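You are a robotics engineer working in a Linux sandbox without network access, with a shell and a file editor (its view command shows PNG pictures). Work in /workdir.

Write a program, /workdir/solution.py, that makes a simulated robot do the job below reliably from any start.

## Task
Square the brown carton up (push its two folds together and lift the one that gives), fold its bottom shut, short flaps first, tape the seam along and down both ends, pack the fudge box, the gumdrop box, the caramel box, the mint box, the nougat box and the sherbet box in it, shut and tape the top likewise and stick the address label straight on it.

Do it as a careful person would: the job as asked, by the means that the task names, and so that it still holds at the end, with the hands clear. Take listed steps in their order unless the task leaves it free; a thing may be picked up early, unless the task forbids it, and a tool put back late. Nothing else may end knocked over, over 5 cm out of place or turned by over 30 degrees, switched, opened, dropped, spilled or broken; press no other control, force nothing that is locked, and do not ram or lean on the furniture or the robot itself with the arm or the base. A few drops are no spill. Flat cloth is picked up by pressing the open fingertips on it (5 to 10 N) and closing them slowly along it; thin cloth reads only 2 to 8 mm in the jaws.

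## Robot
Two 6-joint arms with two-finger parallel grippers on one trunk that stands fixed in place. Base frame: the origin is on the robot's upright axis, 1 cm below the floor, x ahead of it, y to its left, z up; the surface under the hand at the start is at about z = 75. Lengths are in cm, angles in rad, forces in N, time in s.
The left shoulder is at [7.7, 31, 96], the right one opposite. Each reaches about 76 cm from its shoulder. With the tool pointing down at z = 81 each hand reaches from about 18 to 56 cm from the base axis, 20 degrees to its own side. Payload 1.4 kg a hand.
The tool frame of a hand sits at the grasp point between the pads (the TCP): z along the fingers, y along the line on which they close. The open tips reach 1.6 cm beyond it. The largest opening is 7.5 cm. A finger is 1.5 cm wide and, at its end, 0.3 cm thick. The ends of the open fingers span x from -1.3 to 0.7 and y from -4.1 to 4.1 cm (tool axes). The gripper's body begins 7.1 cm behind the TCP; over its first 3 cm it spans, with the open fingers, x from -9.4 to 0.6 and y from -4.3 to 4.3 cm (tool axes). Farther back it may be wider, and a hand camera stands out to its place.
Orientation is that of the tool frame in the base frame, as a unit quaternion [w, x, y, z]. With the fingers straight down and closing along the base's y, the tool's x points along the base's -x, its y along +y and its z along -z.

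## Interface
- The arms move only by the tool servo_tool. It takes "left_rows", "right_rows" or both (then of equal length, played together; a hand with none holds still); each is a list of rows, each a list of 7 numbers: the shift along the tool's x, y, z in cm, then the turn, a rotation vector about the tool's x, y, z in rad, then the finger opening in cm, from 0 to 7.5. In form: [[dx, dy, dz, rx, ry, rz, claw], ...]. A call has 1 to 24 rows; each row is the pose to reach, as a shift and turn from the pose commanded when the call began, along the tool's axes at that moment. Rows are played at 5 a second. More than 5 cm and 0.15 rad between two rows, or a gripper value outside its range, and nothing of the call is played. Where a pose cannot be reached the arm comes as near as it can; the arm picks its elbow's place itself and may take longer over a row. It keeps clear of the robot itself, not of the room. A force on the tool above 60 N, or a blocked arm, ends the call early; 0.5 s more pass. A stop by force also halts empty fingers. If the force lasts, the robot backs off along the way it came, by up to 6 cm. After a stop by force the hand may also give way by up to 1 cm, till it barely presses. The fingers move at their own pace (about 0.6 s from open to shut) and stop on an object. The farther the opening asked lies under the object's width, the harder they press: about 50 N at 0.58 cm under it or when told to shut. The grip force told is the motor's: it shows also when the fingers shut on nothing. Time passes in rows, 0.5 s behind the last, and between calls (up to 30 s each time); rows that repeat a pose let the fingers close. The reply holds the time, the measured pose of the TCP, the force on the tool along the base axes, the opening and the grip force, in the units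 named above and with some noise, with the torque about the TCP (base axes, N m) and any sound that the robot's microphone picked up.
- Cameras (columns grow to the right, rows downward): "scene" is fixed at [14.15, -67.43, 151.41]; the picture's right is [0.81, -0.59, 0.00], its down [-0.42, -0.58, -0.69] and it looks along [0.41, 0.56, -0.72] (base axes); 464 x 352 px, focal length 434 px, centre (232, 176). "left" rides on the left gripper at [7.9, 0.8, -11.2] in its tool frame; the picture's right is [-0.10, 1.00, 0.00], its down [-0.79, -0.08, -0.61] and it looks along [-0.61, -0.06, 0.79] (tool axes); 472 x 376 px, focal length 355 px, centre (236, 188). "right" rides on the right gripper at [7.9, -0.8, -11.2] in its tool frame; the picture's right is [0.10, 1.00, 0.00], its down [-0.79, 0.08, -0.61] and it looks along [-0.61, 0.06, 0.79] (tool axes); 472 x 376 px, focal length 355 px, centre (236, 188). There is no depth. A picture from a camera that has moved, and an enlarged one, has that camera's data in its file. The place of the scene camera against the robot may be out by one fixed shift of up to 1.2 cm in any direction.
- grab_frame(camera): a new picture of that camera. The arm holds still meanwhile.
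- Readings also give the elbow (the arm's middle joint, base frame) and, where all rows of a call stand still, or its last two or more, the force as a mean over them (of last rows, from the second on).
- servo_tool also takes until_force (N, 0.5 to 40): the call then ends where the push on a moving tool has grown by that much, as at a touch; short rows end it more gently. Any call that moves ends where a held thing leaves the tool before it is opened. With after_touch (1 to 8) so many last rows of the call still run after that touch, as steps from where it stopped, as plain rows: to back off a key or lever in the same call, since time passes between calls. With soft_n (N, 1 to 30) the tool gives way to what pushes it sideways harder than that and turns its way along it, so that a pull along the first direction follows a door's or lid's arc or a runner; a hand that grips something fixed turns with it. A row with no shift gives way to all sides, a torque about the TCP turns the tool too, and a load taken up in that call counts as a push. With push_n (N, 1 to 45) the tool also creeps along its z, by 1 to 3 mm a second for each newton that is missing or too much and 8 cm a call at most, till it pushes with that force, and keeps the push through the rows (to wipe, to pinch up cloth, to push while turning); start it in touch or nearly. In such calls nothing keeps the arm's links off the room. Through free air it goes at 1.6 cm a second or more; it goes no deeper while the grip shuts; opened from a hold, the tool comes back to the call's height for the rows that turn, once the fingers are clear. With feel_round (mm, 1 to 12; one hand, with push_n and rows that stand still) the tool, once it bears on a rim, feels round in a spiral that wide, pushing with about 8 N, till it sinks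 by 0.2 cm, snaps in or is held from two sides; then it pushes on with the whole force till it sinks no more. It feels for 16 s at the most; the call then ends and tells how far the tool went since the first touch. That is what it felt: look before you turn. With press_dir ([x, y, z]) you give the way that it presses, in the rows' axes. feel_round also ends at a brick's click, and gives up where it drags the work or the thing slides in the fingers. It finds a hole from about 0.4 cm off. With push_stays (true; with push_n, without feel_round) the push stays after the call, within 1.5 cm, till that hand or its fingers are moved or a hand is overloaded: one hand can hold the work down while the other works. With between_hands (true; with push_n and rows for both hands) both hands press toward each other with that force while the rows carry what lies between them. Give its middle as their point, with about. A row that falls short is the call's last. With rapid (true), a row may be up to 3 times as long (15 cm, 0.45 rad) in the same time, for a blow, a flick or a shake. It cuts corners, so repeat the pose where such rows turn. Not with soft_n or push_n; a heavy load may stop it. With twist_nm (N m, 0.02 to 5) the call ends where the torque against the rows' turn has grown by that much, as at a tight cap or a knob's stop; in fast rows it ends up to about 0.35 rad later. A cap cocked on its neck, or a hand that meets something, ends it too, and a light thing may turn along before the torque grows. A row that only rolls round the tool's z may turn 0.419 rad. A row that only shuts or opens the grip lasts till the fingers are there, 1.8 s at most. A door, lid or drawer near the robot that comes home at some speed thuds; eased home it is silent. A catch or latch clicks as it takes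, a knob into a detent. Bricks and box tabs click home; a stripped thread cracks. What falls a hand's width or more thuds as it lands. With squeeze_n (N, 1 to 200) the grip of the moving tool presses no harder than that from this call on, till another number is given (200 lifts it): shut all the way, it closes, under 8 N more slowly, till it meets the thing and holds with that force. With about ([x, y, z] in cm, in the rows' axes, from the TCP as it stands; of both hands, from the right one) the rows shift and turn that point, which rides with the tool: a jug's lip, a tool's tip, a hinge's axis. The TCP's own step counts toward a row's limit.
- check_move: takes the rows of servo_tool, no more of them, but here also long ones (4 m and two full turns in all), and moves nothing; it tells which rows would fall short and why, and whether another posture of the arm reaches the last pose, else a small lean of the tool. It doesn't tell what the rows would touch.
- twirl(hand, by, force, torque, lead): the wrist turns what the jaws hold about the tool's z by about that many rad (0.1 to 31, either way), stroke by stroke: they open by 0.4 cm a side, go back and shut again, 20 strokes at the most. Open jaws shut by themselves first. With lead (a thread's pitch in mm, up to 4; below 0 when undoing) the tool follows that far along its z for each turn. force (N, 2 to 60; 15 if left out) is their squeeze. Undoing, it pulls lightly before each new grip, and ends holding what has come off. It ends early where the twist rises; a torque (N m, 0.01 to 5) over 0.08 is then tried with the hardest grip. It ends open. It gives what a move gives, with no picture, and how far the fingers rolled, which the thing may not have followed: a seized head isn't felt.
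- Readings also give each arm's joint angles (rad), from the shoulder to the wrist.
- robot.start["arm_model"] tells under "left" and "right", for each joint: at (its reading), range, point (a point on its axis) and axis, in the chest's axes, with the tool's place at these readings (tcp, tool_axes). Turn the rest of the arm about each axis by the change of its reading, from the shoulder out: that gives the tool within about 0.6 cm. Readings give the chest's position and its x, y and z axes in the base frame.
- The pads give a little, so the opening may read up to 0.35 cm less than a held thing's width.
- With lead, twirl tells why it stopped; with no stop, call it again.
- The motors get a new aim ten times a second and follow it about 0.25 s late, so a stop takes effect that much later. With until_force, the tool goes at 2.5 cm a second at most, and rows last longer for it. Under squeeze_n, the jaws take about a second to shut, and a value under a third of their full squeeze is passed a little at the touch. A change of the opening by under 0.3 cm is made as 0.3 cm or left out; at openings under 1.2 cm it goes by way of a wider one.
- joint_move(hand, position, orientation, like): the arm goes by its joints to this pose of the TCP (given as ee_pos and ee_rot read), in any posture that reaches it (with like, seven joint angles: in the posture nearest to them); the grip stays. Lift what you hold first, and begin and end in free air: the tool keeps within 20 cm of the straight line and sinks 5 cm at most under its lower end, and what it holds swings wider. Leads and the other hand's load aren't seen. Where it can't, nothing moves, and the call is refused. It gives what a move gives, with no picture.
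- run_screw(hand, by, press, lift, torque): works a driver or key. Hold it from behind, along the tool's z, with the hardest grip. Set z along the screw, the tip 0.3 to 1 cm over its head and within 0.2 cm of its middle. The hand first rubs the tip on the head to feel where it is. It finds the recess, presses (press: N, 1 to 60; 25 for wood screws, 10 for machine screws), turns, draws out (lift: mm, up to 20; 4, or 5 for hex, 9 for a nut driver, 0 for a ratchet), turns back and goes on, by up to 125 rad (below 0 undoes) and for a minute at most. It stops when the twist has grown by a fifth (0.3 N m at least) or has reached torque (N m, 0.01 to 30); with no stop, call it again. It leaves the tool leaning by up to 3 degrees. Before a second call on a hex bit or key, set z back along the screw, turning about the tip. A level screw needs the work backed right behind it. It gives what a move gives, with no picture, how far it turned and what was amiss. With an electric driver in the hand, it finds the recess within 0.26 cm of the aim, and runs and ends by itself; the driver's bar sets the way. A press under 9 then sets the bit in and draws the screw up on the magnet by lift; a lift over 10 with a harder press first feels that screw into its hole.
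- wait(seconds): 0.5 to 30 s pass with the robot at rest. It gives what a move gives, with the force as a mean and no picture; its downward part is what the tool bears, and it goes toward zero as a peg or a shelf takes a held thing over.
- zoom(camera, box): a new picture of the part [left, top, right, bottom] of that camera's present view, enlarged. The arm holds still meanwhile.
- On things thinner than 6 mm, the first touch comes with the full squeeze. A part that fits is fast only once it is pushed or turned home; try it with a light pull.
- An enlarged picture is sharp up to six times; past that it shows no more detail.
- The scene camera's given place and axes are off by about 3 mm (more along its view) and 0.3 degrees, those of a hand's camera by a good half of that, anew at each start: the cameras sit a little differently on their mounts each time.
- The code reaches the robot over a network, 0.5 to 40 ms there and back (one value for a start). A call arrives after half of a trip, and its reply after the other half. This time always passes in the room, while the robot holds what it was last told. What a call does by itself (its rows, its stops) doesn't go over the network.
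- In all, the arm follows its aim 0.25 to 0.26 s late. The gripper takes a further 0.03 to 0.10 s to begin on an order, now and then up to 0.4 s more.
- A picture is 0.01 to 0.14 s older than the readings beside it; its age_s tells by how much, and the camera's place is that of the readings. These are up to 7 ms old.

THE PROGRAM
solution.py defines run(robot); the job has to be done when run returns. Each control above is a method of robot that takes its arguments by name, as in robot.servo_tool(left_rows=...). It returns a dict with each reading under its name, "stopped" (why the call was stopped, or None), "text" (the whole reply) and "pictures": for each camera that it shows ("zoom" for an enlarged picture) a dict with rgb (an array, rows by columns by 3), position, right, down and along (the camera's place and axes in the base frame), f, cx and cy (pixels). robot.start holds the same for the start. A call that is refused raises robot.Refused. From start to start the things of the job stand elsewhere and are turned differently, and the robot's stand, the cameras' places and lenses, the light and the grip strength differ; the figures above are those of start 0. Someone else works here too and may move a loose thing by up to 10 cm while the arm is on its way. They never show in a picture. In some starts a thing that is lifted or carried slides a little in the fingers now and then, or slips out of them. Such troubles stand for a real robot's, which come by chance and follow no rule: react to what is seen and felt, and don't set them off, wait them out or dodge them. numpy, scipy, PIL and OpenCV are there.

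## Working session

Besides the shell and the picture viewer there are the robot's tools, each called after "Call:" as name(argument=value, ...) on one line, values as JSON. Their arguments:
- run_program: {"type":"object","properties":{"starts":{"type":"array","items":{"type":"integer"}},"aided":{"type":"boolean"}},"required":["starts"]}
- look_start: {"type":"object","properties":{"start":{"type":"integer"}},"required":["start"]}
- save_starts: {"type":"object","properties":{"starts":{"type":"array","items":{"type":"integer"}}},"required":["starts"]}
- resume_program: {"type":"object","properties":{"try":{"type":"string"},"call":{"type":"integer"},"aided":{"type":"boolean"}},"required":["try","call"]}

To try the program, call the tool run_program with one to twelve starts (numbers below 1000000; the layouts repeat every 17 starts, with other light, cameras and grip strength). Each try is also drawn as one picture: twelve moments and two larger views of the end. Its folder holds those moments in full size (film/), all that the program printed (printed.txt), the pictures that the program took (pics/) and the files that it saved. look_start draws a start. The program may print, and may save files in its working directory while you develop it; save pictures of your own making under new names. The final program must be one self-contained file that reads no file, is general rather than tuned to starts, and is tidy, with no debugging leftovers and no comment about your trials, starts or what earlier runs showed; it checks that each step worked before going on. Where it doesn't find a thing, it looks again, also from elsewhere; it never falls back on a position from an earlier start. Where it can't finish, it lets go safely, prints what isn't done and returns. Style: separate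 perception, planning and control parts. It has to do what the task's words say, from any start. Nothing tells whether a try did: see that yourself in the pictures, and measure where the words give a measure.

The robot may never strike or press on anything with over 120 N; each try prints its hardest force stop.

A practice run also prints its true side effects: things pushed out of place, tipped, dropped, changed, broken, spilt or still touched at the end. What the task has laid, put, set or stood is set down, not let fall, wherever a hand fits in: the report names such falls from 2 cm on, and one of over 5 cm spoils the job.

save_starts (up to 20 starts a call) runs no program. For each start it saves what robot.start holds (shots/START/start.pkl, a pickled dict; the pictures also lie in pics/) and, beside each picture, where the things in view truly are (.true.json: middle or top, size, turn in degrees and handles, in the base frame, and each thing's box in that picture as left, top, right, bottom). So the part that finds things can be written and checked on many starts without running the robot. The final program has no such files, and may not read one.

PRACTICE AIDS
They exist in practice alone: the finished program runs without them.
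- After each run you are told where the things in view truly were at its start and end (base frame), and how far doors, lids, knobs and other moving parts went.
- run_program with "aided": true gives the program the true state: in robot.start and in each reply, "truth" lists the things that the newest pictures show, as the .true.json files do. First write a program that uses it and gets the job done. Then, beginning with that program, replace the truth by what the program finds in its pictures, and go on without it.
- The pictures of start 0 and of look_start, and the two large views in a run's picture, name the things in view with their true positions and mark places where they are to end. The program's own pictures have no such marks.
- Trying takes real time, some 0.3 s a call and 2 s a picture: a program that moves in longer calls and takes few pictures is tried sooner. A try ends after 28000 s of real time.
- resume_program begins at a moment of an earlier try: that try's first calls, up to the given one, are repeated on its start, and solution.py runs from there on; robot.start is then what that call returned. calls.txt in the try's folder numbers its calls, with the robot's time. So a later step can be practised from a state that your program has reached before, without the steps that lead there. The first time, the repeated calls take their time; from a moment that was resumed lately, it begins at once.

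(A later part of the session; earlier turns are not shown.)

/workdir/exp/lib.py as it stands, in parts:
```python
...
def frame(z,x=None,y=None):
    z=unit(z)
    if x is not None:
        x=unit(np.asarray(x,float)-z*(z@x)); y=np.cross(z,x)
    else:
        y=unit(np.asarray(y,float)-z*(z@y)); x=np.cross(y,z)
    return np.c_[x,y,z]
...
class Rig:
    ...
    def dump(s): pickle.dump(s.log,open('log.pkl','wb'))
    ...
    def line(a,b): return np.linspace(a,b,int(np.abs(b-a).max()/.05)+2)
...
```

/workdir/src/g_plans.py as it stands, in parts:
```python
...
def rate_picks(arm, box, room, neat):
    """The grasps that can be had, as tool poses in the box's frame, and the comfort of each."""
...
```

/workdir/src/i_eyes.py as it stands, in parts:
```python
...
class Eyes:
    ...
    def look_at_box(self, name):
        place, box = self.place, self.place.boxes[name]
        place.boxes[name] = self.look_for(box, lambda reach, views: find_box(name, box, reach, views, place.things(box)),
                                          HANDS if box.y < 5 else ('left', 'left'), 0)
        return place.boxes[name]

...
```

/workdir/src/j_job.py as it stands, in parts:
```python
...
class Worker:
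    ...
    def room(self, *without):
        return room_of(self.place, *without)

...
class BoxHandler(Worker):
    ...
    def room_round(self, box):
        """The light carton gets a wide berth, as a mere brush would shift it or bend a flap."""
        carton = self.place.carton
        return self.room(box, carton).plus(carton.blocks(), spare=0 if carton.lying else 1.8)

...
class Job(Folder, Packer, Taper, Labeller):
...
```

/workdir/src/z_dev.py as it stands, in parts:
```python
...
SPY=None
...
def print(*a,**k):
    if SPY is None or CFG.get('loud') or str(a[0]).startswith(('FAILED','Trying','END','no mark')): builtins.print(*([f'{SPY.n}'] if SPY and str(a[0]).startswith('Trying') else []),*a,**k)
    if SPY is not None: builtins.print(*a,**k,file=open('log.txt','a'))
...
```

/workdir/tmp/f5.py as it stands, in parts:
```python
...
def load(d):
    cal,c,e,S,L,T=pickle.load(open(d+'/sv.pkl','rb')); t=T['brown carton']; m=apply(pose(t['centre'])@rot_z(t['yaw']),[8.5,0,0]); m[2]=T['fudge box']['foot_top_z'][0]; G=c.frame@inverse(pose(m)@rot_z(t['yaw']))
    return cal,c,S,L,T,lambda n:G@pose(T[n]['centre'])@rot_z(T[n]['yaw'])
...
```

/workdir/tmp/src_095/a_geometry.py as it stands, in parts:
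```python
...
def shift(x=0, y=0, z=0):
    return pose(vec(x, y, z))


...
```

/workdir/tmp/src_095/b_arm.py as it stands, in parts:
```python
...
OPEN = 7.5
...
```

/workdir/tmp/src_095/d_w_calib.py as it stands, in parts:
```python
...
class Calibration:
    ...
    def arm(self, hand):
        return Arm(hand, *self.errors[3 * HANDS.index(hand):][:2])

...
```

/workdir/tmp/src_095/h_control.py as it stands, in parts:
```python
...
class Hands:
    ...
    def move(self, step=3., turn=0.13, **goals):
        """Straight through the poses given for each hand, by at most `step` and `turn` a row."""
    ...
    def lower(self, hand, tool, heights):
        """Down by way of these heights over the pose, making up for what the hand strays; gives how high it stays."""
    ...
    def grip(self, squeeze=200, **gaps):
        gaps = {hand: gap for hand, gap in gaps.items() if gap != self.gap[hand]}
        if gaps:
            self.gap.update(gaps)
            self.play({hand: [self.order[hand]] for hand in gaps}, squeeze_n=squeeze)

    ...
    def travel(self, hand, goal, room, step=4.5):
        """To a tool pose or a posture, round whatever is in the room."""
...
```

Call:
run_program(starts=[6,1,3,12,104], aided=true)

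```text
start 6: the program ran to its end; ended at 1069 s after 975 calls; force stops 0; side effects: none; picture: runs/105_start6/film.png
truly, at the start (base frame, cm): brown carton middle [45.2, -4.4, 74.2], turned -111.0 degrees; fudge box middle [27.3, 17.7, 75.6], turned -115.0 degrees; brown carton inside top [41.0, -2.8, 82.8], turned -111.0 degrees; gumdrop box middle [29.5, 27.8, 75.3], turned -112.0 degrees; caramel box middle [41.0, 22.1, 75.5], turned -98.0 degrees; mint box middle [63.0, 19.7, 75.0], turned -176.0 degrees; nougat box middle [50.8, 17.8, 75.3], turned -84.0 degrees; sherbet box middle [41.2, 35.2, 75.4], turned 2.0 degrees; address label middle [64.1, -36.0, 81.5], turned -113.0 degrees; brown carton back bottom flap middle [30.4, -16.9, 75.1], turned to 0.0 degrees (shut 90.0, open 0.0); brown carton right bottom flap middle [29.5, -20.4, 74.5], turned to -0.0 degrees (shut 90.0, open 0.0); brown carton back wall middle [39.2, -20.3, 75.1], turned to 178.0 degrees (shut 90.0, open 0.0); brown carton front bottom flap middle [36.4, -1.0, 74.2], turned to 0.0 degrees (shut 90.0, open 0.0); brown carton left bottom flap middle [38.0, 2.1, 74.8], turned to 0.0 degrees (shut 90.0, open 0.0); brown carton right wall middle [37.9, -23.6, 74.5], turned to 2.0 degrees (shut 90.0, open 0.0); brown carton left wall middle [46.4, -1.1, 74.8], turned to 2.0 degrees (shut 90.0, open 0.0)
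truly, at the end (base frame, cm): fudge box middle [27.4, 18.0, 75.6], turned -115.0 degrees; brown carton inside top [41.0, -2.8, 82.8], turned -111.0 degrees; gumdrop box middle [29.5, 27.8, 75.3], turned -112.0 degrees; caramel box middle [41.0, 22.1, 75.5], turned -98.0 degrees; mint box middle [63.0, 19.7, 75.0], turned -176.0 degrees; nougat box middle [50.8, 17.8, 75.3], turned -84.0 degrees; sherbet box middle [41.2, 35.2, 75.4], turned 2.0 degrees; address label middle [64.1, -36.0, 81.5], turned -113.0 degrees; brown carton left bottom flap middle [38.0, 2.1, 74.8], turned to 0.0 degrees (shut 90.0, open 0.0); brown carton front bottom flap middle [36.4, -1.0, 74.2], turned to 0.0 degrees (shut 90.0, open 0.0); brown carton left wall middle [46.4, -1.1, 74.8], turned to 2.0 degrees (shut 90.0, open 0.0); brown carton back bottom flap middle [30.4, -16.9, 75.1], turned to 0.0 degrees (shut 90.0, open 0.0); brown carton left top flap middle [54.8, -4.3, 74.8], turned to 0.0 degrees (shut 90.0, open 0.0); brown carton front top flap middle [54.0, -7.7, 74.2], turned to 0.0 degrees (shut 90.0, open 0.0); brown carton right bottom flap middle [29.5, -20.4, 74.5], turned to -0.0 degrees (shut 90.0, open 0.0); brown carton back wall middle [39.2, -20.3, 75.1], turned to 178.0 degrees (shut 90.0, open 0.0)
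truly, parts that move: brown carton back bottom flap turns from 90 (shut) to 0 (open) degrees: 0 at the start, 0 to 0 on the way, 0 at the end; brown carton right bottom flap turns from 90 (shut) to 0 (open) degrees: -0 at the start, -0 to -0 on the way, -0 at the end; brown carton back wall turns from 90 (shut) to 0 (open) degrees: 178 at the start, 178 to 178 on the way, 178 at the end; brown carton front bottom flap turns from 90 (shut) to 0 (open) degrees: 0 at the start, 0 to 0 on the way, 0 at the end; brown carton left bottom flap turns from 90 (shut) to 0 (open) degrees: 0 at the start, 0 to 0 on the way, 0 at the end; brown carton right wall turns from 90 (shut) to 0 (open) degrees: 2 at the start, 2 to 2 on the way, 2 at the end; brown carton left wall turns from 90 (shut) to 0 (open) degrees: 2 at the start, 2 to 2 on the way, 2 at the end; brown carton left top flap turns from 90 (shut) to 0 (open) degrees: 0 at the start, 0 to 0 on the way, 0 at the end

start 1: the program ran to its end; ended at 883 s after 627 calls; force stops 0; side effects: parcel gumdrops broken; parcel caramels broken; parcel mints broken; picture: runs/105_start1/film.png
truly, at the start (base frame, cm): brown carton middle [46.5, -4.1, 74.3], turned -95.0 degrees; fudge box middle [42.2, 34.6, 75.9], turned 44.0 degrees; brown carton inside top [42.1, -3.7, 83.0], turned -95.0 degrees; gumdrop box middle [64.3, 24.8, 75.6], turned 28.0 degrees; caramel box middle [53.7, 21.0, 75.8], turned -161.0 degrees; mint box middle [40.2, 19.8, 75.3], turned 95.0 degrees; nougat box middle [65.6, -2.1, 75.6], turned 171.0 degrees; sherbet box middle [74.4, 9.6, 75.7], turned -69.0 degrees; address label middle [61.4, -41.0, 81.7], turned -95.0 degrees; brown carton left bottom flap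 middle [37.8, 0.2, 75.0], turned to 0.0 degrees (shut 90.0, open 0.0); brown carton front bottom flap middle [37.2, -3.3, 74.3], turned to 0.0 degrees (shut 90.0, open 0.0); brown carton left wall middle [46.8, -0.6, 75.0], turned to 2.0 degrees (shut 90.0, open 0.0); red tape gun middle [44.2, -52.7, 77.0], turned 5.0 degrees; brown carton left top flap middle [55.8, -1.4, 75.0], turned to 0.0 degrees (shut 90.0, open 0.0); brown carton right bottom flap middle [35.8, -23.7, 74.6], turned to -0.0 degrees (shut 90.0, open 0.0); brown carton back bottom flap middle [35.7, -20.2, 75.3], turned to 0.0 degrees (shut 90.0, open 0.0)
truly, at the end (base frame, cm): brown carton middle [46.5, -4.1, 74.3], turned -95.0 degrees; fudge box middle [39.8, 35.0, 75.9], turned 43.0 degrees; gumdrop box middle [58.7, 19.2, 75.6], turned 56.0 degrees; caramel box middle [49.8, 19.9, 75.8], turned -166.0 degrees; mint box middle [40.2, 19.9, 75.3], turned 95.0 degrees; nougat box middle [65.6, -2.1, 75.6], turned 171.0 degrees; sherbet box middle [74.4, 9.6, 75.7], turned -69.0 degrees; brown carton left top flap middle [55.8, -1.4, 75.0], turned to 0.0 degrees (shut 90.0, open 0.0); brown carton front top flap middle [55.8, -4.9, 74.3], turned to 0.0 degrees (shut 90.0, open 0.0); brown carton left wall middle [46.8, -0.6, 75.0], turned to 2.0 degrees (shut 90.0, open 0.0); brown carton left bottom flap middle [37.8, 0.2, 75.0], turned to 0.0 degrees (shut 90.0, open 0.0); brown carton front bottom flap middle [37.2, -3.3, 74.3], turned to 0.0 degrees (shut 90.0, open 0.0); leaflet middle [88.8, -6.2, 87.4], turned -95.0 degrees; brown carton back top flap middle [54.4, -21.8, 75.3], turned to 0.0 degrees (shut 90.0, open 0.0); brown carton back bottom flap middle [35.7, -20.2, 75.3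], turned to 0.0 degrees (shut 90.0, open 0.0)
truly, parts that move: brown carton left bottom flap turns from 90 (shut) to 0 (open) degrees: 0 at the start, 0 to 0 on the way, 0 at the end; brown carton front bottom flap turns from 90 (shut) to 0 (open) degrees: 0 at the start, 0 to 0 on the way, 0 at the end; brown carton left wall turns from 90 (shut) to 0 (open) degrees: 2 at the start, 2 to 2 on the way, 2 at the end; brown carton left top flap turns from 90 (shut) to 0 (open) degrees: 0 at the start, 0 to 0 on the way, 0 at the end; brown carton right bottom flap turns from 90 (shut) to 0 (open) degrees: -0 at the start, -0 to -0 on the way, -0 at the end; brown carton back bottom flap turns from 90 (shut) to 0 (open) degrees: 0 at the start, 0 to 0 on the way, 0 at the end; brown carton right wall turns from 90 (shut) to 0 (open) degrees: 2 at the start, 2 to 2 on the way, 2 at the end; brown carton back wall turns from 90 (shut) to 0 (open) degrees: 178 at the start, 178 to 178 on the way, 178 at the end

start 3: the program ran to its end; ended at 846 s after 613 calls; force stops 0; side effects: parcel fudge broken; parcel gumdrops broken; parcel caramels broken; parcel mints broken; parcel nougat broken; parcel sherbets broken; picture: runs/105_start3/film.png
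truly, at the start (base frame, cm): brown carton middle [49.7, 18.0, 75.0], turned -86.0 degrees; fudge box middle [40.7, 34.8, 76.5], turned 86.0 degrees; brown carton inside top [45.2, 17.6, 83.7], turned -86.0 degrees; gumdrop box middle [27.9, 14.9, 76.2], turned -171.0 degrees; caramel box middle [46.1, 46.8, 76.4], turned -153.0 degrees; mint box middle [56.2, 37.7, 75.9], turned 46.0 degrees; nougat box middle [30.0, 36.3, 76.2], turned -84.0 degrees; sherbet box middle [57.1, 48.2, 76.3], turned -173.0 degrees; address label middle [69.7, -22.1, 82.3], turned -104.0 degrees; brown carton back bottom flap middle [41.6, 0.3, 76.0], turned to 0.0 degrees (shut 90.0, open 0.0); brown carton right bottom flap middle [42.2, -3.1, 75.3], turned to -0.0 degrees (shut 90.0, open 0.0); brown carton front bottom flap middle [40.3, 17.3, 75.0], turned to 0.0 degrees (shut 90.0, open 0.0); brown carton left bottom flap middle [40.4, 20.8, 75.7], turned to 0.0 degrees (shut 90.0, open 0.0); brown carton back wall middle [50.9, 1.0, 76.0], turned to 178.0 degrees (shut 90.0, open 0.0); brown carton left wall middle [49.4, 21.5, 75.7], turned to 2.0 degrees (shut 90.0, open 0.0); brown carton back top flap middle [60.3, 1.7, 76.0], turned to 0.0 degrees (shut 90.0, open 0.0)
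truly, at the end (base frame, cm): brown carton middle [49.7, 18.0, 75.0], turned -86.0 degrees; fudge box middle [41.6, 34.8, 76.5], turned 86.0 degrees; brown carton inside top [45.2, 17.6, 83.7], turned -86.0 degrees; gumdrop box middle [27.6, 14.8, 76.2], turned -171.0 degrees; caramel box middle [46.2, 46.8, 76.4], turned -153.0 degrees; mint box middle [56.8, 36.5, 75.9], turned 40.0 degrees; nougat box middle [31.2, 36.5, 76.2], turned -84.0 degrees; sherbet box middle [56.3, 48.9, 76.3], turned 178.0 degrees; brown carton left top flap middle [58.4, 22.1, 75.7], turned to 0.0 degrees (shut 90.0, open 0.0); brown carton left wall middle [49.4, 21.5, 75.7], turned to 2.0 degrees (shut 90.0, open 0.0); brown carton front top flap middle [59.0, 18.7, 75.0], turned to 0.0 degrees (shut 90.0, open 0.0); brown carton left bottom flap middle [40.4, 20.8, 75.7], turned to 0.0 degrees (shut 90.0, open 0.0); brown carton front bottom flap middle [40.3, 17.3, 75.0], turned to 0.0 degrees (shut 90.0, open 0.0); leaflet middle [79.2, 10.6, 88.1], turned -85.0 degrees
truly, parts that move: brown carton back bottom flap turns from 90 (shut) to 0 (open) degrees: 0 at the start, 0 to 0 on the way, 0 at the end; brown carton right bottom flap turns from 90 (shut) to 0 (open) degrees: -0 at the start, -0 to -0 on the way, -0 at the end; brown carton front bottom flap turns from 90 (shut) to 0 (open) degrees: 0 at the start, 0 to 0 on the way, 0 at the end; brown carton left bottom flap turns from 90 (shut) to 0 (open) degrees: 0 at the start, 0 to 0 on the way, 0 at the end; brown carton back wall turns from 90 (shut) to 0 (open) degrees: 178 at the start, 178 to 178 on the way, 178 at the end; brown carton left wall turns from 90 (shut) to 0 (open) degrees: 2 at the start, 2 to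 2 on the way, 2 at the end; brown carton back top flap turns from 90 (shut) to 0 (open) degrees: 0 at the start, 0 to 0 on the way, 0 at the end; brown carton left top flap turns from 90 (shut) to 0 (open) degrees: 0 at the start, 0 to 0 on the way, 0 at the end

start 12: the program ran to its end; ended at 798 s after 566 calls; force stops 0; side effects: parcel fudge broken; parcel gumdrops broken; parcel caramels broken; parcel mints broken; parcel nougat broken; parcel sherbets broken; picture: runs/105_start12/film.png
truly, at the start (base frame, cm): brown carton middle [34.1, -14.7, 74.4], turned -96.0 degrees; fudge box middle [34.0, 10.4, 75.9], turned 105.0 degrees; brown carton inside top [29.7, -14.2, 83.1], turned -96.0 degrees; gumdrop box middle [49.0, 21.6, 75.6], turned -122.0 degrees; caramel box middle [59.3, -8.4, 75.8], turned -159.0 degrees; mint box middle [60.1, 9.9, 75.3], turned -52.0 degrees; nougat box middle [27.5, 20.9, 75.6], turned 156.0 degrees; sherbet box middle [51.2, 4.9, 75.7], turned 179.0 degrees; address label middle [48.0, -51.9, 81.7], turned -96.0 degrees; brown carton left wall middle [34.5, -11.2, 75.1], turned to 2.0 degrees (shut 90.0, open 0.0); brown carton back wall middle [32.2, -31.5, 75.4], turned to 178.0 degrees (shut 90.0, open 0.0); brown carton front top flap middle [43.5, -15.7, 74.4], turned to 0.0 degrees (shut 90.0, open 0.0); brown carton front bottom flap middle [24.8, -13.6, 74.4], turned to 0.0 degrees (shut 90.0, open 0.0); brown carton left top flap middle [43.5, -12.2, 75.1], turned to 0.0 degrees (shut 90.0, open 0.0); brown carton left bottom flap middle [25.6, -10.2, 75.1], turned to 0.0 degrees (shut 90.0, open 0.0); brown carton back top flap middle [41.5, -32.6, 75.4], turned to 0.0 degrees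 (shut 90.0, open 0.0)
truly, at the end (base frame, cm): brown carton middle [34.1, -14.7, 74.4], turned -96.0 degrees; fudge box middle [27.1, 9.7, 75.9], turned 104.0 degrees; brown carton inside top [29.7, -14.2, 83.1], turned -96.0 degrees; gumdrop box middle [49.2, 21.9, 75.6], turned -122.0 degrees; caramel box middle [61.7, -6.8, 75.8], turned -156.0 degrees; mint box middle [60.9, 7.5, 75.3], turned -54.0 degrees; nougat box middle [27.9, 20.7, 75.6], turned 157.0 degrees; sherbet box middle [51.0, 5.5, 75.7], turned 179.0 degrees; brown carton left top flap middle [43.5, -12.2, 75.1], turned to 0.0 degrees (shut 90.0, open 0.0); brown carton front top flap middle [43.5, -15.7, 74.4], turned to 0.0 degrees (shut 90.0, open 0.0); brown carton left wall middle [34.5, -11.2, 75.1], turned to 2.0 degrees (shut 90.0, open 0.0); brown carton left bottom flap middle [25.6, -10.2, 75.1], turned to 0.0 degrees (shut 90.0, open 0.0); leaflet middle [76.4, -17.9, 87.5], turned -96.0 degrees; brown carton front bottom flap middle [24.8, -13.6, 74.4], turned to 0.0 degrees (shut 90.0, open 0.0); brown carton back top flap middle [41.5, -32.6, 75.4], turned to 0.0 degrees (shut 90.0, open 0.0); brown carton back wall middle [32.2, -31.5, 75.4], turned to 178.0 degrees (shut 90.0, open 0.0)
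truly, parts that move: brown carton left wall turns from 90 (shut) to 0 (open) degrees: 2 at the start, 2 to 2 on the way, 2 at the end; brown carton back wall turns from 90 (shut) to 0 (open) degrees: 178 at the start, 178 to 178 on the way, 178 at the end; brown carton front top flap turns from 90 (shut) to 0 (open) degrees: 0 at the start, 0 to 0 on the way, 0 at the end; brown carton front bottom flap turns from 90 (shut) to 0 (open) degrees: 0 at the start, 0 to 0 on the way, 0 at the end; brown carton left top flap turns from 90 (shut) to 0 (open) degrees: 0 at the start, 0 to 0 on the way, 0 at the end; brown carton left bottom flap turns from 90 (shut) to 0 (open) degrees: 0 at the start, 0 to 0 on the way, 0 at the end; brown carton back top flap turns from 90 (shut) to 0 (open) degrees: 0 at the start, 0 to 0 on the way, 0 at the end; brown carton back bottom flap turns from 90 (shut) to 0 (open) degrees: 0 at the start, 0 to 0 on the way, 0 at the end

start 104: the program ran to its end; ended at 810 s after 584 calls; force stops 0; side effects: parcel fudge broken; parcel gumdrops broken; parcel caramels broken; parcel mints broken; parcel nougat broken; parcel sherbets broken; picture: runs/105_start104/film.png
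truly, at the start (base frame, cm): brown carton middle [34.9, -5.5, 74.8], turned -104.0 degrees; brown carton inside top [30.6, -4.4, 83.5], turned -104.0 degrees; gumdrop box middle [36.8, 18.5, 76.0], turned 158.0 degrees; caramel box middle [48.8, 10.9, 76.2], turned -96.0 degrees; mint box middle [46.9, 25.0, 75.7], turned -162.0 degrees; nougat box middle [25.4, 38.9, 76.0], turned -77.0 degrees; sherbet box middle [44.4, 35.3, 76.1], turned 137.0 degrees; address label middle [54.3, -30.1, 82.1], turned -94.0 degrees; brown carton left bottom flap middle [27.0, 0.1, 75.5], turned to 0.0 degrees (shut 90.0, open 0.0); brown carton front bottom flap middle [25.8, -3.2, 74.8], turned to 0.0 degrees (shut 90.0, open 0.0); brown carton left wall middle [35.8, -2.1, 75.5], turned to 2.0 degrees (shut 90.0, open 0.0); brown carton back bottom flap middle [21.7, -19.7, 75.8], turned to 0.0 degrees (shut 90.0, open 0.0); brown carton back wall middle [30.8, -21.9, 75.8], turned to 178.0 degrees (shut 90.0, open 0.0); brown carton left top flap middle [44.5, -4.3, 75.5], turned to 0.0 degrees (shut 90.0, open 0.0); brown carton front top flap middle [44.0, -7.8, 74.8], turned to 0.0 degrees (shut 90.0, open 0.0); brown carton back top flap middle [39.9, -24.2, 75.8], turned to 0.0 degrees (shut 90.0, open 0.0)
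truly, at the end (base frame, cm): fudge box middle [20.3, 23.1, 76.3], turned -117.0 degrees; brown carton inside top [30.8, -4.7, 83.5], turned -105.0 degrees; gumdrop box middle [37.0, 18.4, 76.0], turned 159.0 degrees; caramel box middle [48.7, 10.9, 76.2], turned -95.0 degrees; mint box middle [46.1, 25.8, 75.7], turned -160.0 degrees; nougat box middle [25.8, 39.0, 76.0], turned -76.0 degrees; sherbet box middle [46.3, 35.9, 76.1], turned 137.0 degrees; address label middle [54.3, -30.1, 82.1], turned -94.0 degrees; brown carton left wall middle [36.0, -2.5, 75.5], turned to 2.0 degrees (shut 90.0, open 0.0); brown carton left bottom flap middle [27.4, -0.1, 75.5], turned to 0.0 degrees (shut 90.0, open 0.0); brown carton left top flap middle [44.7, -4.8, 75.5], turned to 0.0 degrees (shut 90.0, open 0.0); brown carton front bottom flap middle [26.1, -3.4, 74.8], turned to 0.0 degrees (shut 90.0, open 0.0); brown carton front top flap middle [44.2, -8.3, 74.8], turned to 0.0 degrees (shut 90.0, open 0.0); leaflet middle [74.4, 0.4, 87.9], turned -88.0 degrees
truly, parts that move: brown carton left bottom flap turns from 90 (shut) to 0 (open) degrees: 0 at the start, 0 to 0 on the way, 0 at the end; brown carton front bottom flap turns from 90 (shut) to 0 (open) degrees: 0 at the start, 0 to 0 on the way, 0 at the end; brown carton left wall turns from 90 (shut) to 0 (open) degrees: 2 at the start, 2 to 2 on the way, 2 at the end; brown carton back bottom flap turns from 90 (shut) to 0 (open) degrees: 0 at the start, 0 to 0 on the way, 0 at the end; brown carton back wall turns from 90 (shut) to 0 (open) degrees: 178 at the start, 178 to 178 on the way, 178 at the end; brown carton left top flap turns from 90 (shut) to 0 (open) degrees: 0 at the start, 0 to 0 on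 the way, 0 at the end; brown carton front top flap turns from 90 (shut) to 0 (open) degrees: 0 at the start, 0 to 0 on the way, 0 at the end; brown carton back top flap turns from 90 (shut) to 0 (open) degrees: 0 at the start, 0 to 0 on the way, 0 at the end
```

```bash
cd /workdir && python3 - <<'E'
import glob,re,pickle,numpy as np
for f in sorted(glob.glob('runs/105_*/log.txt')):
    print(f)
    for l in open(f):
        if l.startswith('X'):
            p=l.split(); print(' ',p[3],p[4],p[5],'..', *p[-1:])
o=pickle.load(open('runs/105_start6/out.pkl','rb'))
for sq in (8,3):
  for st in (.32,.62):
    r=[x for x in o if x[0]==st and x[2]==sq]
    print(sq,st,len(r),'F',np.percentile([x[3][1][2] for x in r],[0,25,50,75,95,100]).round(0),'dur',np.percentile([x[3][1][0]-x[3][0][0] for x in r],[0,25,50,75,95,100]).round(1),'then',np.percentile([x[3][2][2] for x in r],[0,25,50,75,90,95,100]).round(0),np.percentile([x[3][2][0]-x[3][1][0] for x in r],[0,25,50,75,100]).round(1))
E
```

```text
runs/105_start1/log.txt
  P3 18 - .. -0.23=0.9:-0.12/0.3,1.3:-0.27/4.1>-0.27/4.6
  P3S3 17 squeeze .. -0.43=1.1:-0.26/2.3,2.0:-0.45/30.0S+1.2:-0.94/7.2CRACK>-0.94/6.5
  P8 1 move .. -0.07=1.3:0.04/0.7,1.2:-0.37/39.3>-0.07/0.1S[z-0.1,t0]
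  P8S3 1 close .. -0.16=1.3:-0.03/0.0,1.6:-0.18/0.1SCRACK>-0.18/0.0[z-0.0,t0]
runs/105_start104/log.txt
  P8S3 8 squeeze .. -0.10=1.2:0.02/1.0,0.9:-0.50/30.3+1.2:-0.92/5.2CRACK>-0.91/5.1
  P3 15 move .. -0.33=1.3:-0.14/2.4,1.3:-0.30/13.0>-0.32/0.6S
  P3S3 1 squeeze .. -0.02=1.1:0.14/0.0,0.9:-0.07/9.9+1.2:-0.46/17.7CRACK>-0.44/6.5[z3.0,t2]
  P8 8 close .. -0.30=1.1:-0.18/1.6,1.3:-0.52/42.8CRACK>-0.30/0.0S
  P8S3 3 move .. -0.21=1.3:-0.11/2.4,1.3:-0.30/8.0+0.7:-0.30/7.2>-0.30/6.8
  P3 1 close .. -0.11=0.9:0.03/2.5,1.2:-0.10/0.0SCRACK>-0.10/0.1[z-0.3,t0]
runs/105_start12/log.txt
  P8 1 close .. -0.02=1.2:0.05/0.4,2.0:0.02/0.1CRACK>0.02/0.1[z-0.2,t0]
  P8S3 1 squeeze .. -0.14=1.4:0.00/1.9,1.3:-0.26/40.1+1.3:-0.63/18.7CRACK>-0.56/6.9[z2.4,t3]
  P3 16 move .. -0.11=1.3:0.03/2.3,1.4:-0.04/6.5>-0.08/0.1S[z-0.2,t0]
  P3S3 12 squeeze .. -0.30=1.2:-0.17/0.0,1.1:-0.36/10.3+1.2:-0.36/5.2CRACK>-0.36/5.3
  P8 1 close .. -0.15=1.1:-0.03/2.8,1.8:-0.15/0.0SCRACK>-0.15/0.0S[z-0.2,t0]
  P8S3 2 close .. -0.11=1.4:0.01/1.1,1.8:-0.18/0.1SCRACK>-0.18/0.0S
runs/105_start3/log.txt
  P3S3 3 squeeze .. -0.20=1.3:-0.08/0.1,1.6:-0.40/7.4S+1.3:-0.95/16.6CRACK>-1.39/6.2
  P8 1 close .. -0.25=1.3:-0.09/2.8,1.5:-0.23/0.0SCRACK>-0.23/0.0[z-0.4,t0]
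  P8S3 3 close .. -0.23=0.9:-0.09/2.9,2.4:-0.20/0.1SCRACK>-0.20/0.0S
  P3 14 move .. -0.30=0.9:-0.17/0.0,1.3:-0.34/16.0>-0.46/9.6S
  P3S3 9 close .. -0.57=0.9:-0.41/2.2,1.5:-0.50/6.4CRACK>-0.50/5.8
  P8 9 move .. -0.26=1.4:-0.12/1.2,1.0:-0.26/8.9>-0.32/0.0S
runs/105_start6/log.txt
8 0.32 75 F [ 0.  2.  6. 13. 46. 47.] dur [0.7 0.8 1.2 1.2 1.3 1.3] then [2. 6. 6. 7. 7. 8. 8.] [0.7 0.8 1.2 1.2 1.5]
8 0.62 75 F [ 0.  2.  4. 12. 47. 49.] dur [0.7 0.9 0.9 1.  1.3 5.5] then [1. 3. 6. 6. 7. 8. 8.] [0.7 0.7 0.8 1.2 1.3]
3 0.32 75 F [ 0.  2.  6. 46. 47. 48.] dur [0.7 0.9 1.  1.2 1.3 1.3] then [2. 5. 6. 7. 7. 7. 8.] [0.7 0.7 1.2 1.2 1.3]
3 0.62 75 F [ 0.  2.  5. 12. 46. 48.] dur [0.7 0.9 0.9 1.  1.2 1.2] then [1. 4. 6. 7. 7. 7. 8.] [0.7 0.7 0.8 1.2 1.3]
```

```bash
cd /workdir && python3 - <<'E'
import glob,re,pickle,numpy as np,cv2
o=pickle.load(open('runs/105_start6/out.pkl','rb'))
print(''.join('X' if x[3][1][2]>25 else '.' for x in o))
n=0
for i,x in enumerate(o):
    if i and 60<i<100: print(x[0],round(x[1],3),x[2],*[f'{c-p[0]:.1f}:{g}/{f:.0f}{"S" if s else ""}' for (c,g,f,s),p in zip(x[3],[o[i-1][3][-1]]+x[3])])
p=pickle.load(open('runs/104_start6/out.pkl','rb'))
print(''.join('X' if x[3][1][2]>25 else '.' for x in p))
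E
grep -v '^\s*$' runs/105_start6/calls.txt | sed -n '300,303p' | cut -c1-250
```

```text
.X...........X......X...........X..X............X..X.........X....X..X..................X............X..XX..X....X...X.XX....X..XX......................X............X....X..X.......XX..X....X..X......XX.X......X....X.....XX....X.X......X...X.......X........X...X..X.......X....X...........XX.X.X.X...
0.32 4.72 3 1.2:5.07/0 0.9:4.59/46S 1.2:4.77/7
0.62 4.709 8 1.2:5.38/0 0.9:4.77/6 0.7:4.77/6
0.62 4.758 3 0.9:5.38/0 1.2:4.73/12S 1.2:4.77/7
0.32 4.73 8 1.3:5.07/0 0.7:4.73/13 1.2:4.77/6
0.32 4.767 3 1.3:4.89/0 1.3:4.75/9 1.2:4.77/6
0.62 4.72 8 0.9:5.38/0 0.9:4.66/49 1.3:4.77/7
0.62 4.794 3 1.2:5.38/0 0.9:4.77/6 0.7:4.77/6
0.32 4.737 8 0.8:5.08/0 0.7:4.73/13 1.2:4.77/8
0.32 4.711 3 1.3:5.07/0 0.9:4.59/46S 0.7:4.76/6
0.62 4.763 8 0.9:5.38/0 0.9:4.82/2 0.8:4.82/3
0.62 4.793 3 0.9:5.4/0 0.7:4.82/1 1.2:4.79/5
0.32 4.744 8 1.3:5.1/0 0.7:4.73/12 1.2:4.77/8
0.32 4.795 3 1.3:5.07/0 1.2:4.82/2 0.7:4.82/2
0.62 4.75 8 0.9:5.4/0 0.9:4.75/12 1.3:4.77/8
0.62 4.743 3 1.2:5.38/0 0.9:4.73/12 1.3:4.77/7
0.32 4.762 8 1.2:5.07/0 1.2:4.77/6 0.7:4.77/6
0.32 4.8 3 0.8:5.07/0 0.7:4.82/2 0.7:4.82/2
0.62 4.795 8 0.9:5.4/0 0.9:4.82/1 1.3:4.77/6
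0.62 4.746 3 1.2:5.38/0 1.2:4.73/12S 1.2:4.77/7
0.32 4.776 8 1.2:5.07/0 1.2:4.77/6 0.8:4.77/6
0.32 4.75 3 1.2:5.07/0 1.0:4.73/12S 1.3:4.77/7
0.62 4.753 8 1.2:5.38/0 1.1:4.79/3 0.7:4.79/3
0.62 4.779 3 1.0:5.39/0 0.9:4.82/2 1.2:4.79/4
0.32 4.741 8 1.3:5.1/0 0.7:4.73/12 1.2:4.77/7
0.32 4.773 3 1.3:5.17/0 1.0:4.75/8 1.2:4.77/7
0.62 4.771 8 0.9:5.38/0 0.9:4.77/6 0.7:4.77/6
0.62 4.793 3 1.0:5.38/0 0.7:4.82/2 1.2:4.77/7
0.32 4.711 8 1.2:5.07/0 1.0:4.59/46S 0.7:4.76/6
0.32 4.773 3 1.3:5.17/0 1.3:4.86/0 1.2:4.77/7
0.62 4.793 8 1.2:5.38/0 1.1:4.97/0 1.3:4.77/6
0.62 4.797 3 0.7:5.38/0 0.9:4.82/2 1.3:4.77/5
0.32 4.701 8 1.2:5.18/0 0.7:4.89/0 1.2:4.72/6
0.32 4.786 3 0.9:5.17/0 0.8:4.86/0 1.2:4.77/7
0.62 4.798 8 0.9:5.38/0 1.0:4.82/1 1.2:4.77/5
0.62 4.796 3 1.2:5.38/0 0.9:4.77/6 0.8:4.77/6
0.32 4.715 8 1.2:5.08/0 0.7:4.77/5 0.7:4.77/5
0.32 4.797 3 1.3:5.08/0 1.2:4.77/5 0.7:4.77/6
0.62 4.789 8 0.9:5.38/0 1.0:4.82/2 1.2:4.77/7
0.62 4.782 3 1.0:5.38/0 0.9:4.82/1 1.2:4.77/5
.......X...X.........X............X.....X.X.X...........XX...........X...X..X...........X....X....X.....X......X..X.X.............X............................X......................................X........................X...........................................X............................................................................................................................................................................................................................................................................................X...............................................
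300 374.5 s servo_tool
301 375.8 s servo_tool
302 377.0 s servo_tool
303 378.2 s servo_tool
```

```bash
cd /workdir && python3 - <<'E'
import glob,re,pickle,numpy as np,cv2
o=pickle.load(open('runs/105_start6/out.pkl','rb'))
p=pickle.load(open('runs/104_start6/out.pkl','rb'))
img=np.full((640,1240,3),255,np.uint8)
for k,(d,sc) in enumerate(((o,4),(p,2))):
    for i,x in enumerate(d):
        f=x[3][1][2]; c=(0,0,255) if f>25 else (0,160,255) if f>10 else (0,170,0) if f>4.5 else (255,0,0) if f>1 else (170,170,170)
        cv2.circle(img,(20+i*sc,int(k*320+310-(x[1]-4.7)*3000)),5 if x[3][1][3] else 3,c,-1)
cv2.line(img,(0,320),(1240,320),(0,0,0))
cv2.imwrite('tmp/m.png',img)
print({x[3][1][3] for x in o})
E
```

```text
{None, 'stopped in row 1 (left hand): the held thing left the tool; the commanded pose is now the measured one'}
```

View /workdir/tmp/m.png

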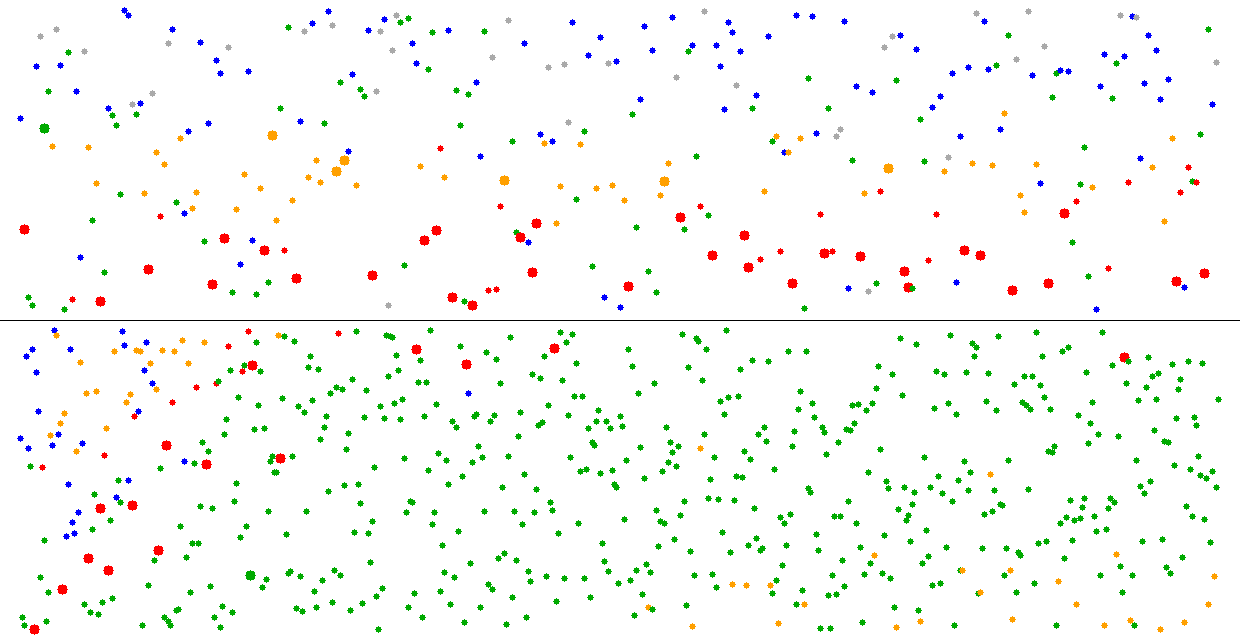

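```bash
cd /workdir
cat > tmp/x.py <<'E'
_steps=Job.steps
def _exp(s):
    hands=s.hands; R=SPY.r; out=[]; dice=np.random.default_rng(0)
    box=s.eyes.look_at_box('fudge')
    picks,comfort=rate_picks(hands.arm['left'],box,s.room_round(box),True); pick=box.frame@picks[comfort.argmax()]
    hands.grip(left=OPEN); hands.travel('left',shift(z=5)@pick,s.room()); hands.lower('left',pick,[4.8,4.1,3.6,0.2])
    T=[0]
    def go(*g,**k):
        r=R.servo_tool(left_rows=[[0,0,0,0,0,0,float(x)] for x in g],**k); t=r['clock']-T[0]; T[0]=r['clock']
        return t,r['left_finger_gap'],r['left_finger_force'],r['stopped']
    for i in range(60):
        b=dice.uniform(6,6.8); d=dice.uniform(0,.36)
        out.append((0,b,d,[go(b+.6,b,squeeze_n=200),go(b-d),go(b-d)]))
    for i in range(120):
        if i%10==0: go(0,squeeze_n=20); go(5.6,squeeze_n=200)
        b=dice.uniform(4.85,5.15); d=(.16,.2,.24)[i%3]
        out.append((1,b,d,[go(b+.4,b,squeeze_n=200),go(b-d)]))
    for i in range(160):
        if i%10==0: go(0,squeeze_n=20)
        b=dice.uniform(5.5,5.8); sq=(1,3)[i%2]; n=2+i//2%2
        out.append((2,b,(sq,n),[go(b+.4,b,squeeze_n=200),go(*[0]*n,squeeze_n=sq,right_rows=[[0,0,(-1)**i*.8*(k+1)/n,0,0,0,7.5] for k in range(n)])]))
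    pickle.dump(out,open('out.pkl','wb'))
    R.servo_tool(left_rows=[[0,0,0,0,0,0,7.5]],squeeze_n=200)
    hands.move(left=shift(z=5)@pick)
Job.steps=lambda s:_steps(s)[:1]+[('exp',lambda:_exp(s))]
summary=lambda:None
E
./build tmp/x.py
```

```text
(no output)
```

Call:
resume_program(try="101_start6", call=61)

```text
start 6: the program ran to its end; ended at 973 s after 793 calls; force stops 0; side effects: none; picture: runs/106_start6/film.png
truly, at the start (base frame, cm): brown carton middle [45.2, -4.4, 74.2], turned -111.0 degrees; fudge box middle [27.3, 17.7, 75.6], turned -115.0 degrees; brown carton inside top [41.0, -2.8, 82.8], turned -111.0 degrees; gumdrop box middle [29.5, 27.8, 75.3], turned -112.0 degrees; caramel box middle [41.0, 22.1, 75.5], turned -98.0 degrees; mint box middle [63.0, 19.7, 75.0], turned -176.0 degrees; nougat box middle [50.8, 17.8, 75.3], turned -84.0 degrees; sherbet box middle [41.2, 35.2, 75.4], turned 2.0 degrees; address label middle [64.1, -36.0, 81.5], turned -113.0 degrees; brown carton back bottom flap middle [30.4, -16.9, 75.1], turned to 0.0 degrees (shut 90.0, open 0.0); brown carton right bottom flap middle [29.5, -20.4, 74.5], turned to -0.0 degrees (shut 90.0, open 0.0); brown carton back wall middle [39.2, -20.3, 75.1], turned to 178.0 degrees (shut 90.0, open 0.0); brown carton front bottom flap middle [36.4, -1.0, 74.2], turned to 0.0 degrees (shut 90.0, open 0.0); brown carton left bottom flap middle [38.0, 2.1, 74.8], turned to 0.0 degrees (shut 90.0, open 0.0); brown carton right wall middle [37.9, -23.6, 74.5], turned to 2.0 degrees (shut 90.0, open 0.0); brown carton left wall middle [46.4, -1.1, 74.8], turned to 2.0 degrees (shut 90.0, open 0.0)
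truly, at the end (base frame, cm): fudge box middle [27.4, 17.8, 75.6], turned -114.0 degrees; brown carton inside top [41.0, -2.8, 82.8], turned -111.0 degrees; gumdrop box middle [29.5, 27.8, 75.3], turned -112.0 degrees; caramel box middle [41.0, 22.1, 75.5], turned -98.0 degrees; mint box middle [63.0, 19.7, 75.0], turned -176.0 degrees; nougat box middle [50.8, 17.8, 75.3], turned -84.0 degrees; sherbet box middle [41.2, 35.2, 75.4], turned 2.0 degrees; address label middle [64.1, -36.0, 81.5], turned -113.0 degrees; brown carton left bottom flap middle [38.0, 2.1, 74.8], turned to 0.0 degrees (shut 90.0, open 0.0); brown carton front bottom flap middle [36.4, -1.0, 74.2], turned to 0.0 degrees (shut 90.0, open 0.0); brown carton left wall middle [46.4, -1.1, 74.8], turned to 2.0 degrees (shut 90.0, open 0.0); brown carton back bottom flap middle [30.4, -16.9, 75.1], turned to 0.0 degrees (shut 90.0, open 0.0); brown carton left top flap middle [54.8, -4.3, 74.8], turned to 0.0 degrees (shut 90.0, open 0.0); brown carton front top flap middle [54.0, -7.7, 74.2], turned to 0.0 degrees (shut 90.0, open 0.0); brown carton right bottom flap middle [29.5, -20.4, 74.5], turned to -0.0 degrees (shut 90.0, open 0.0); brown carton back wall middle [39.2, -20.3, 75.1], turned to 178.0 degrees (shut 90.0, open 0.0)
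truly, parts that move: brown carton back bottom flap turns from 90 (shut) to 0 (open) degrees: 0 at the start, 0 to 0 on the way, 0 at the end; brown carton right bottom flap turns from 90 (shut) to 0 (open) degrees: -0 at the start, -0 to -0 on the way, -0 at the end; brown carton back wall turns from 90 (shut) to 0 (open) degrees: 178 at the start, 178 to 178 on the way, 178 at the end; brown carton front bottom flap turns from 90 (shut) to 0 (open) degrees: 0 at the start, 0 to 0 on the way, 0 at the end; brown carton left bottom flap turns from 90 (shut) to 0 (open) degrees: 0 at the start, 0 to 0 on the way, 0 at the end; brown carton right wall turns from 90 (shut) to 0 (open) degrees: 2 at the start, 2 to 2 on the way, 2 at the end; brown carton left wall turns from 90 (shut) to 0 (open) degrees: 2 at the start, 2 to 2 on the way, 2 at the end; brown carton left top flap turns from 90 (shut) to 0 (open) degrees: 0 at the start, 0 to 0 on the way, 0 at the end
```

```bash
cd /workdir && cat > tmp/plot.py <<'E'
import numpy as np,cv2
COL=[(255,0,0),(0,160,0),(0,0,255),(0,160,255),(160,0,160),(0,0,0)]
def panel(title,sets,xr,yr,xs,ys,w=420,h=330):
    img=np.full((h,w,3),255,np.uint8); P=lambda x,y:(int(35+(x-xr[0])/(xr[1]-xr[0])*(w-45)),int(h-20-(np.clip(y,*yr)-yr[0])/(yr[1]-yr[0])*(h-45)))
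    for x in np.arange(xr[0],xr[1]+1e-9,xs): cv2.line(img,P(x,yr[0]),P(x,yr[1]),(220,)*3); cv2.putText(img,f'{x:.3g}',(P(x,0)[0]-12,h-5),0,.35,(0,0,0))
    for y in np.arange(yr[0],yr[1]+1e-9,ys): cv2.line(img,P(xr[0],y),P(xr[1],y),(220,)*3); cv2.putText(img,f'{round(y,4):.3g}',(0,P(0,y)[1]+4),0,.35,(0,0,0))
    for s,c in zip(sets,COL):
        for x,y in s: cv2.circle(img,P(x,y),3,c,-1)
    cv2.putText(img,title,(40,16),0,.5,(0,0,0)); return img
E
python3 - <<'E'
import glob,pickle,sys; sys.path.append('tmp')
from plot import *
o=pickle.load(open(sorted(glob.glob('runs/*/out.pkl'))[-1],'rb')); A,B,C=([x for x in o if x[0]==k] for k in range(3))
r1=[panel('free: moved vs d (blue), later (green)',[[(x[2],x[3][0][1]-x[3][k][1]+.005*k) for x in A] for k in (1,2)],(0,.4),(-.2,.6),.05,.1),
 panel('free: measured-b',[[(x[1],x[3][0][1]-x[1]) for x in A]],(6,6.8),(-.3,.3),.1,.1),
 panel('F vs b; d=.16 .2 .24',[[(x[1],x[3][1][2]) for x in B if x[2]==d] for d in (.16,.2,.24)],(4.85,5.15),(0,30),.05,5)]
r2=[panel('gap vs b',[[(x[1],x[3][1][1]) for x in B if x[2]==d] for d in (.16,.2,.24)],(4.85,5.15),(4.5,5.2),.05,.1)]+[panel(f'stair sq{sq}: F vs b n=2,3',[[(x[1],x[3][1][2]) for x in C if x[2]==(sq,n)] for n in (2,3)],(5.5,5.8),(0,30),.05,5) for sq in (1,3)]
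cv2.imwrite('tmp/m.png',np.vstack([np.hstack(r1),np.hstack(r2)]))
E
```

```text
(no output)
```

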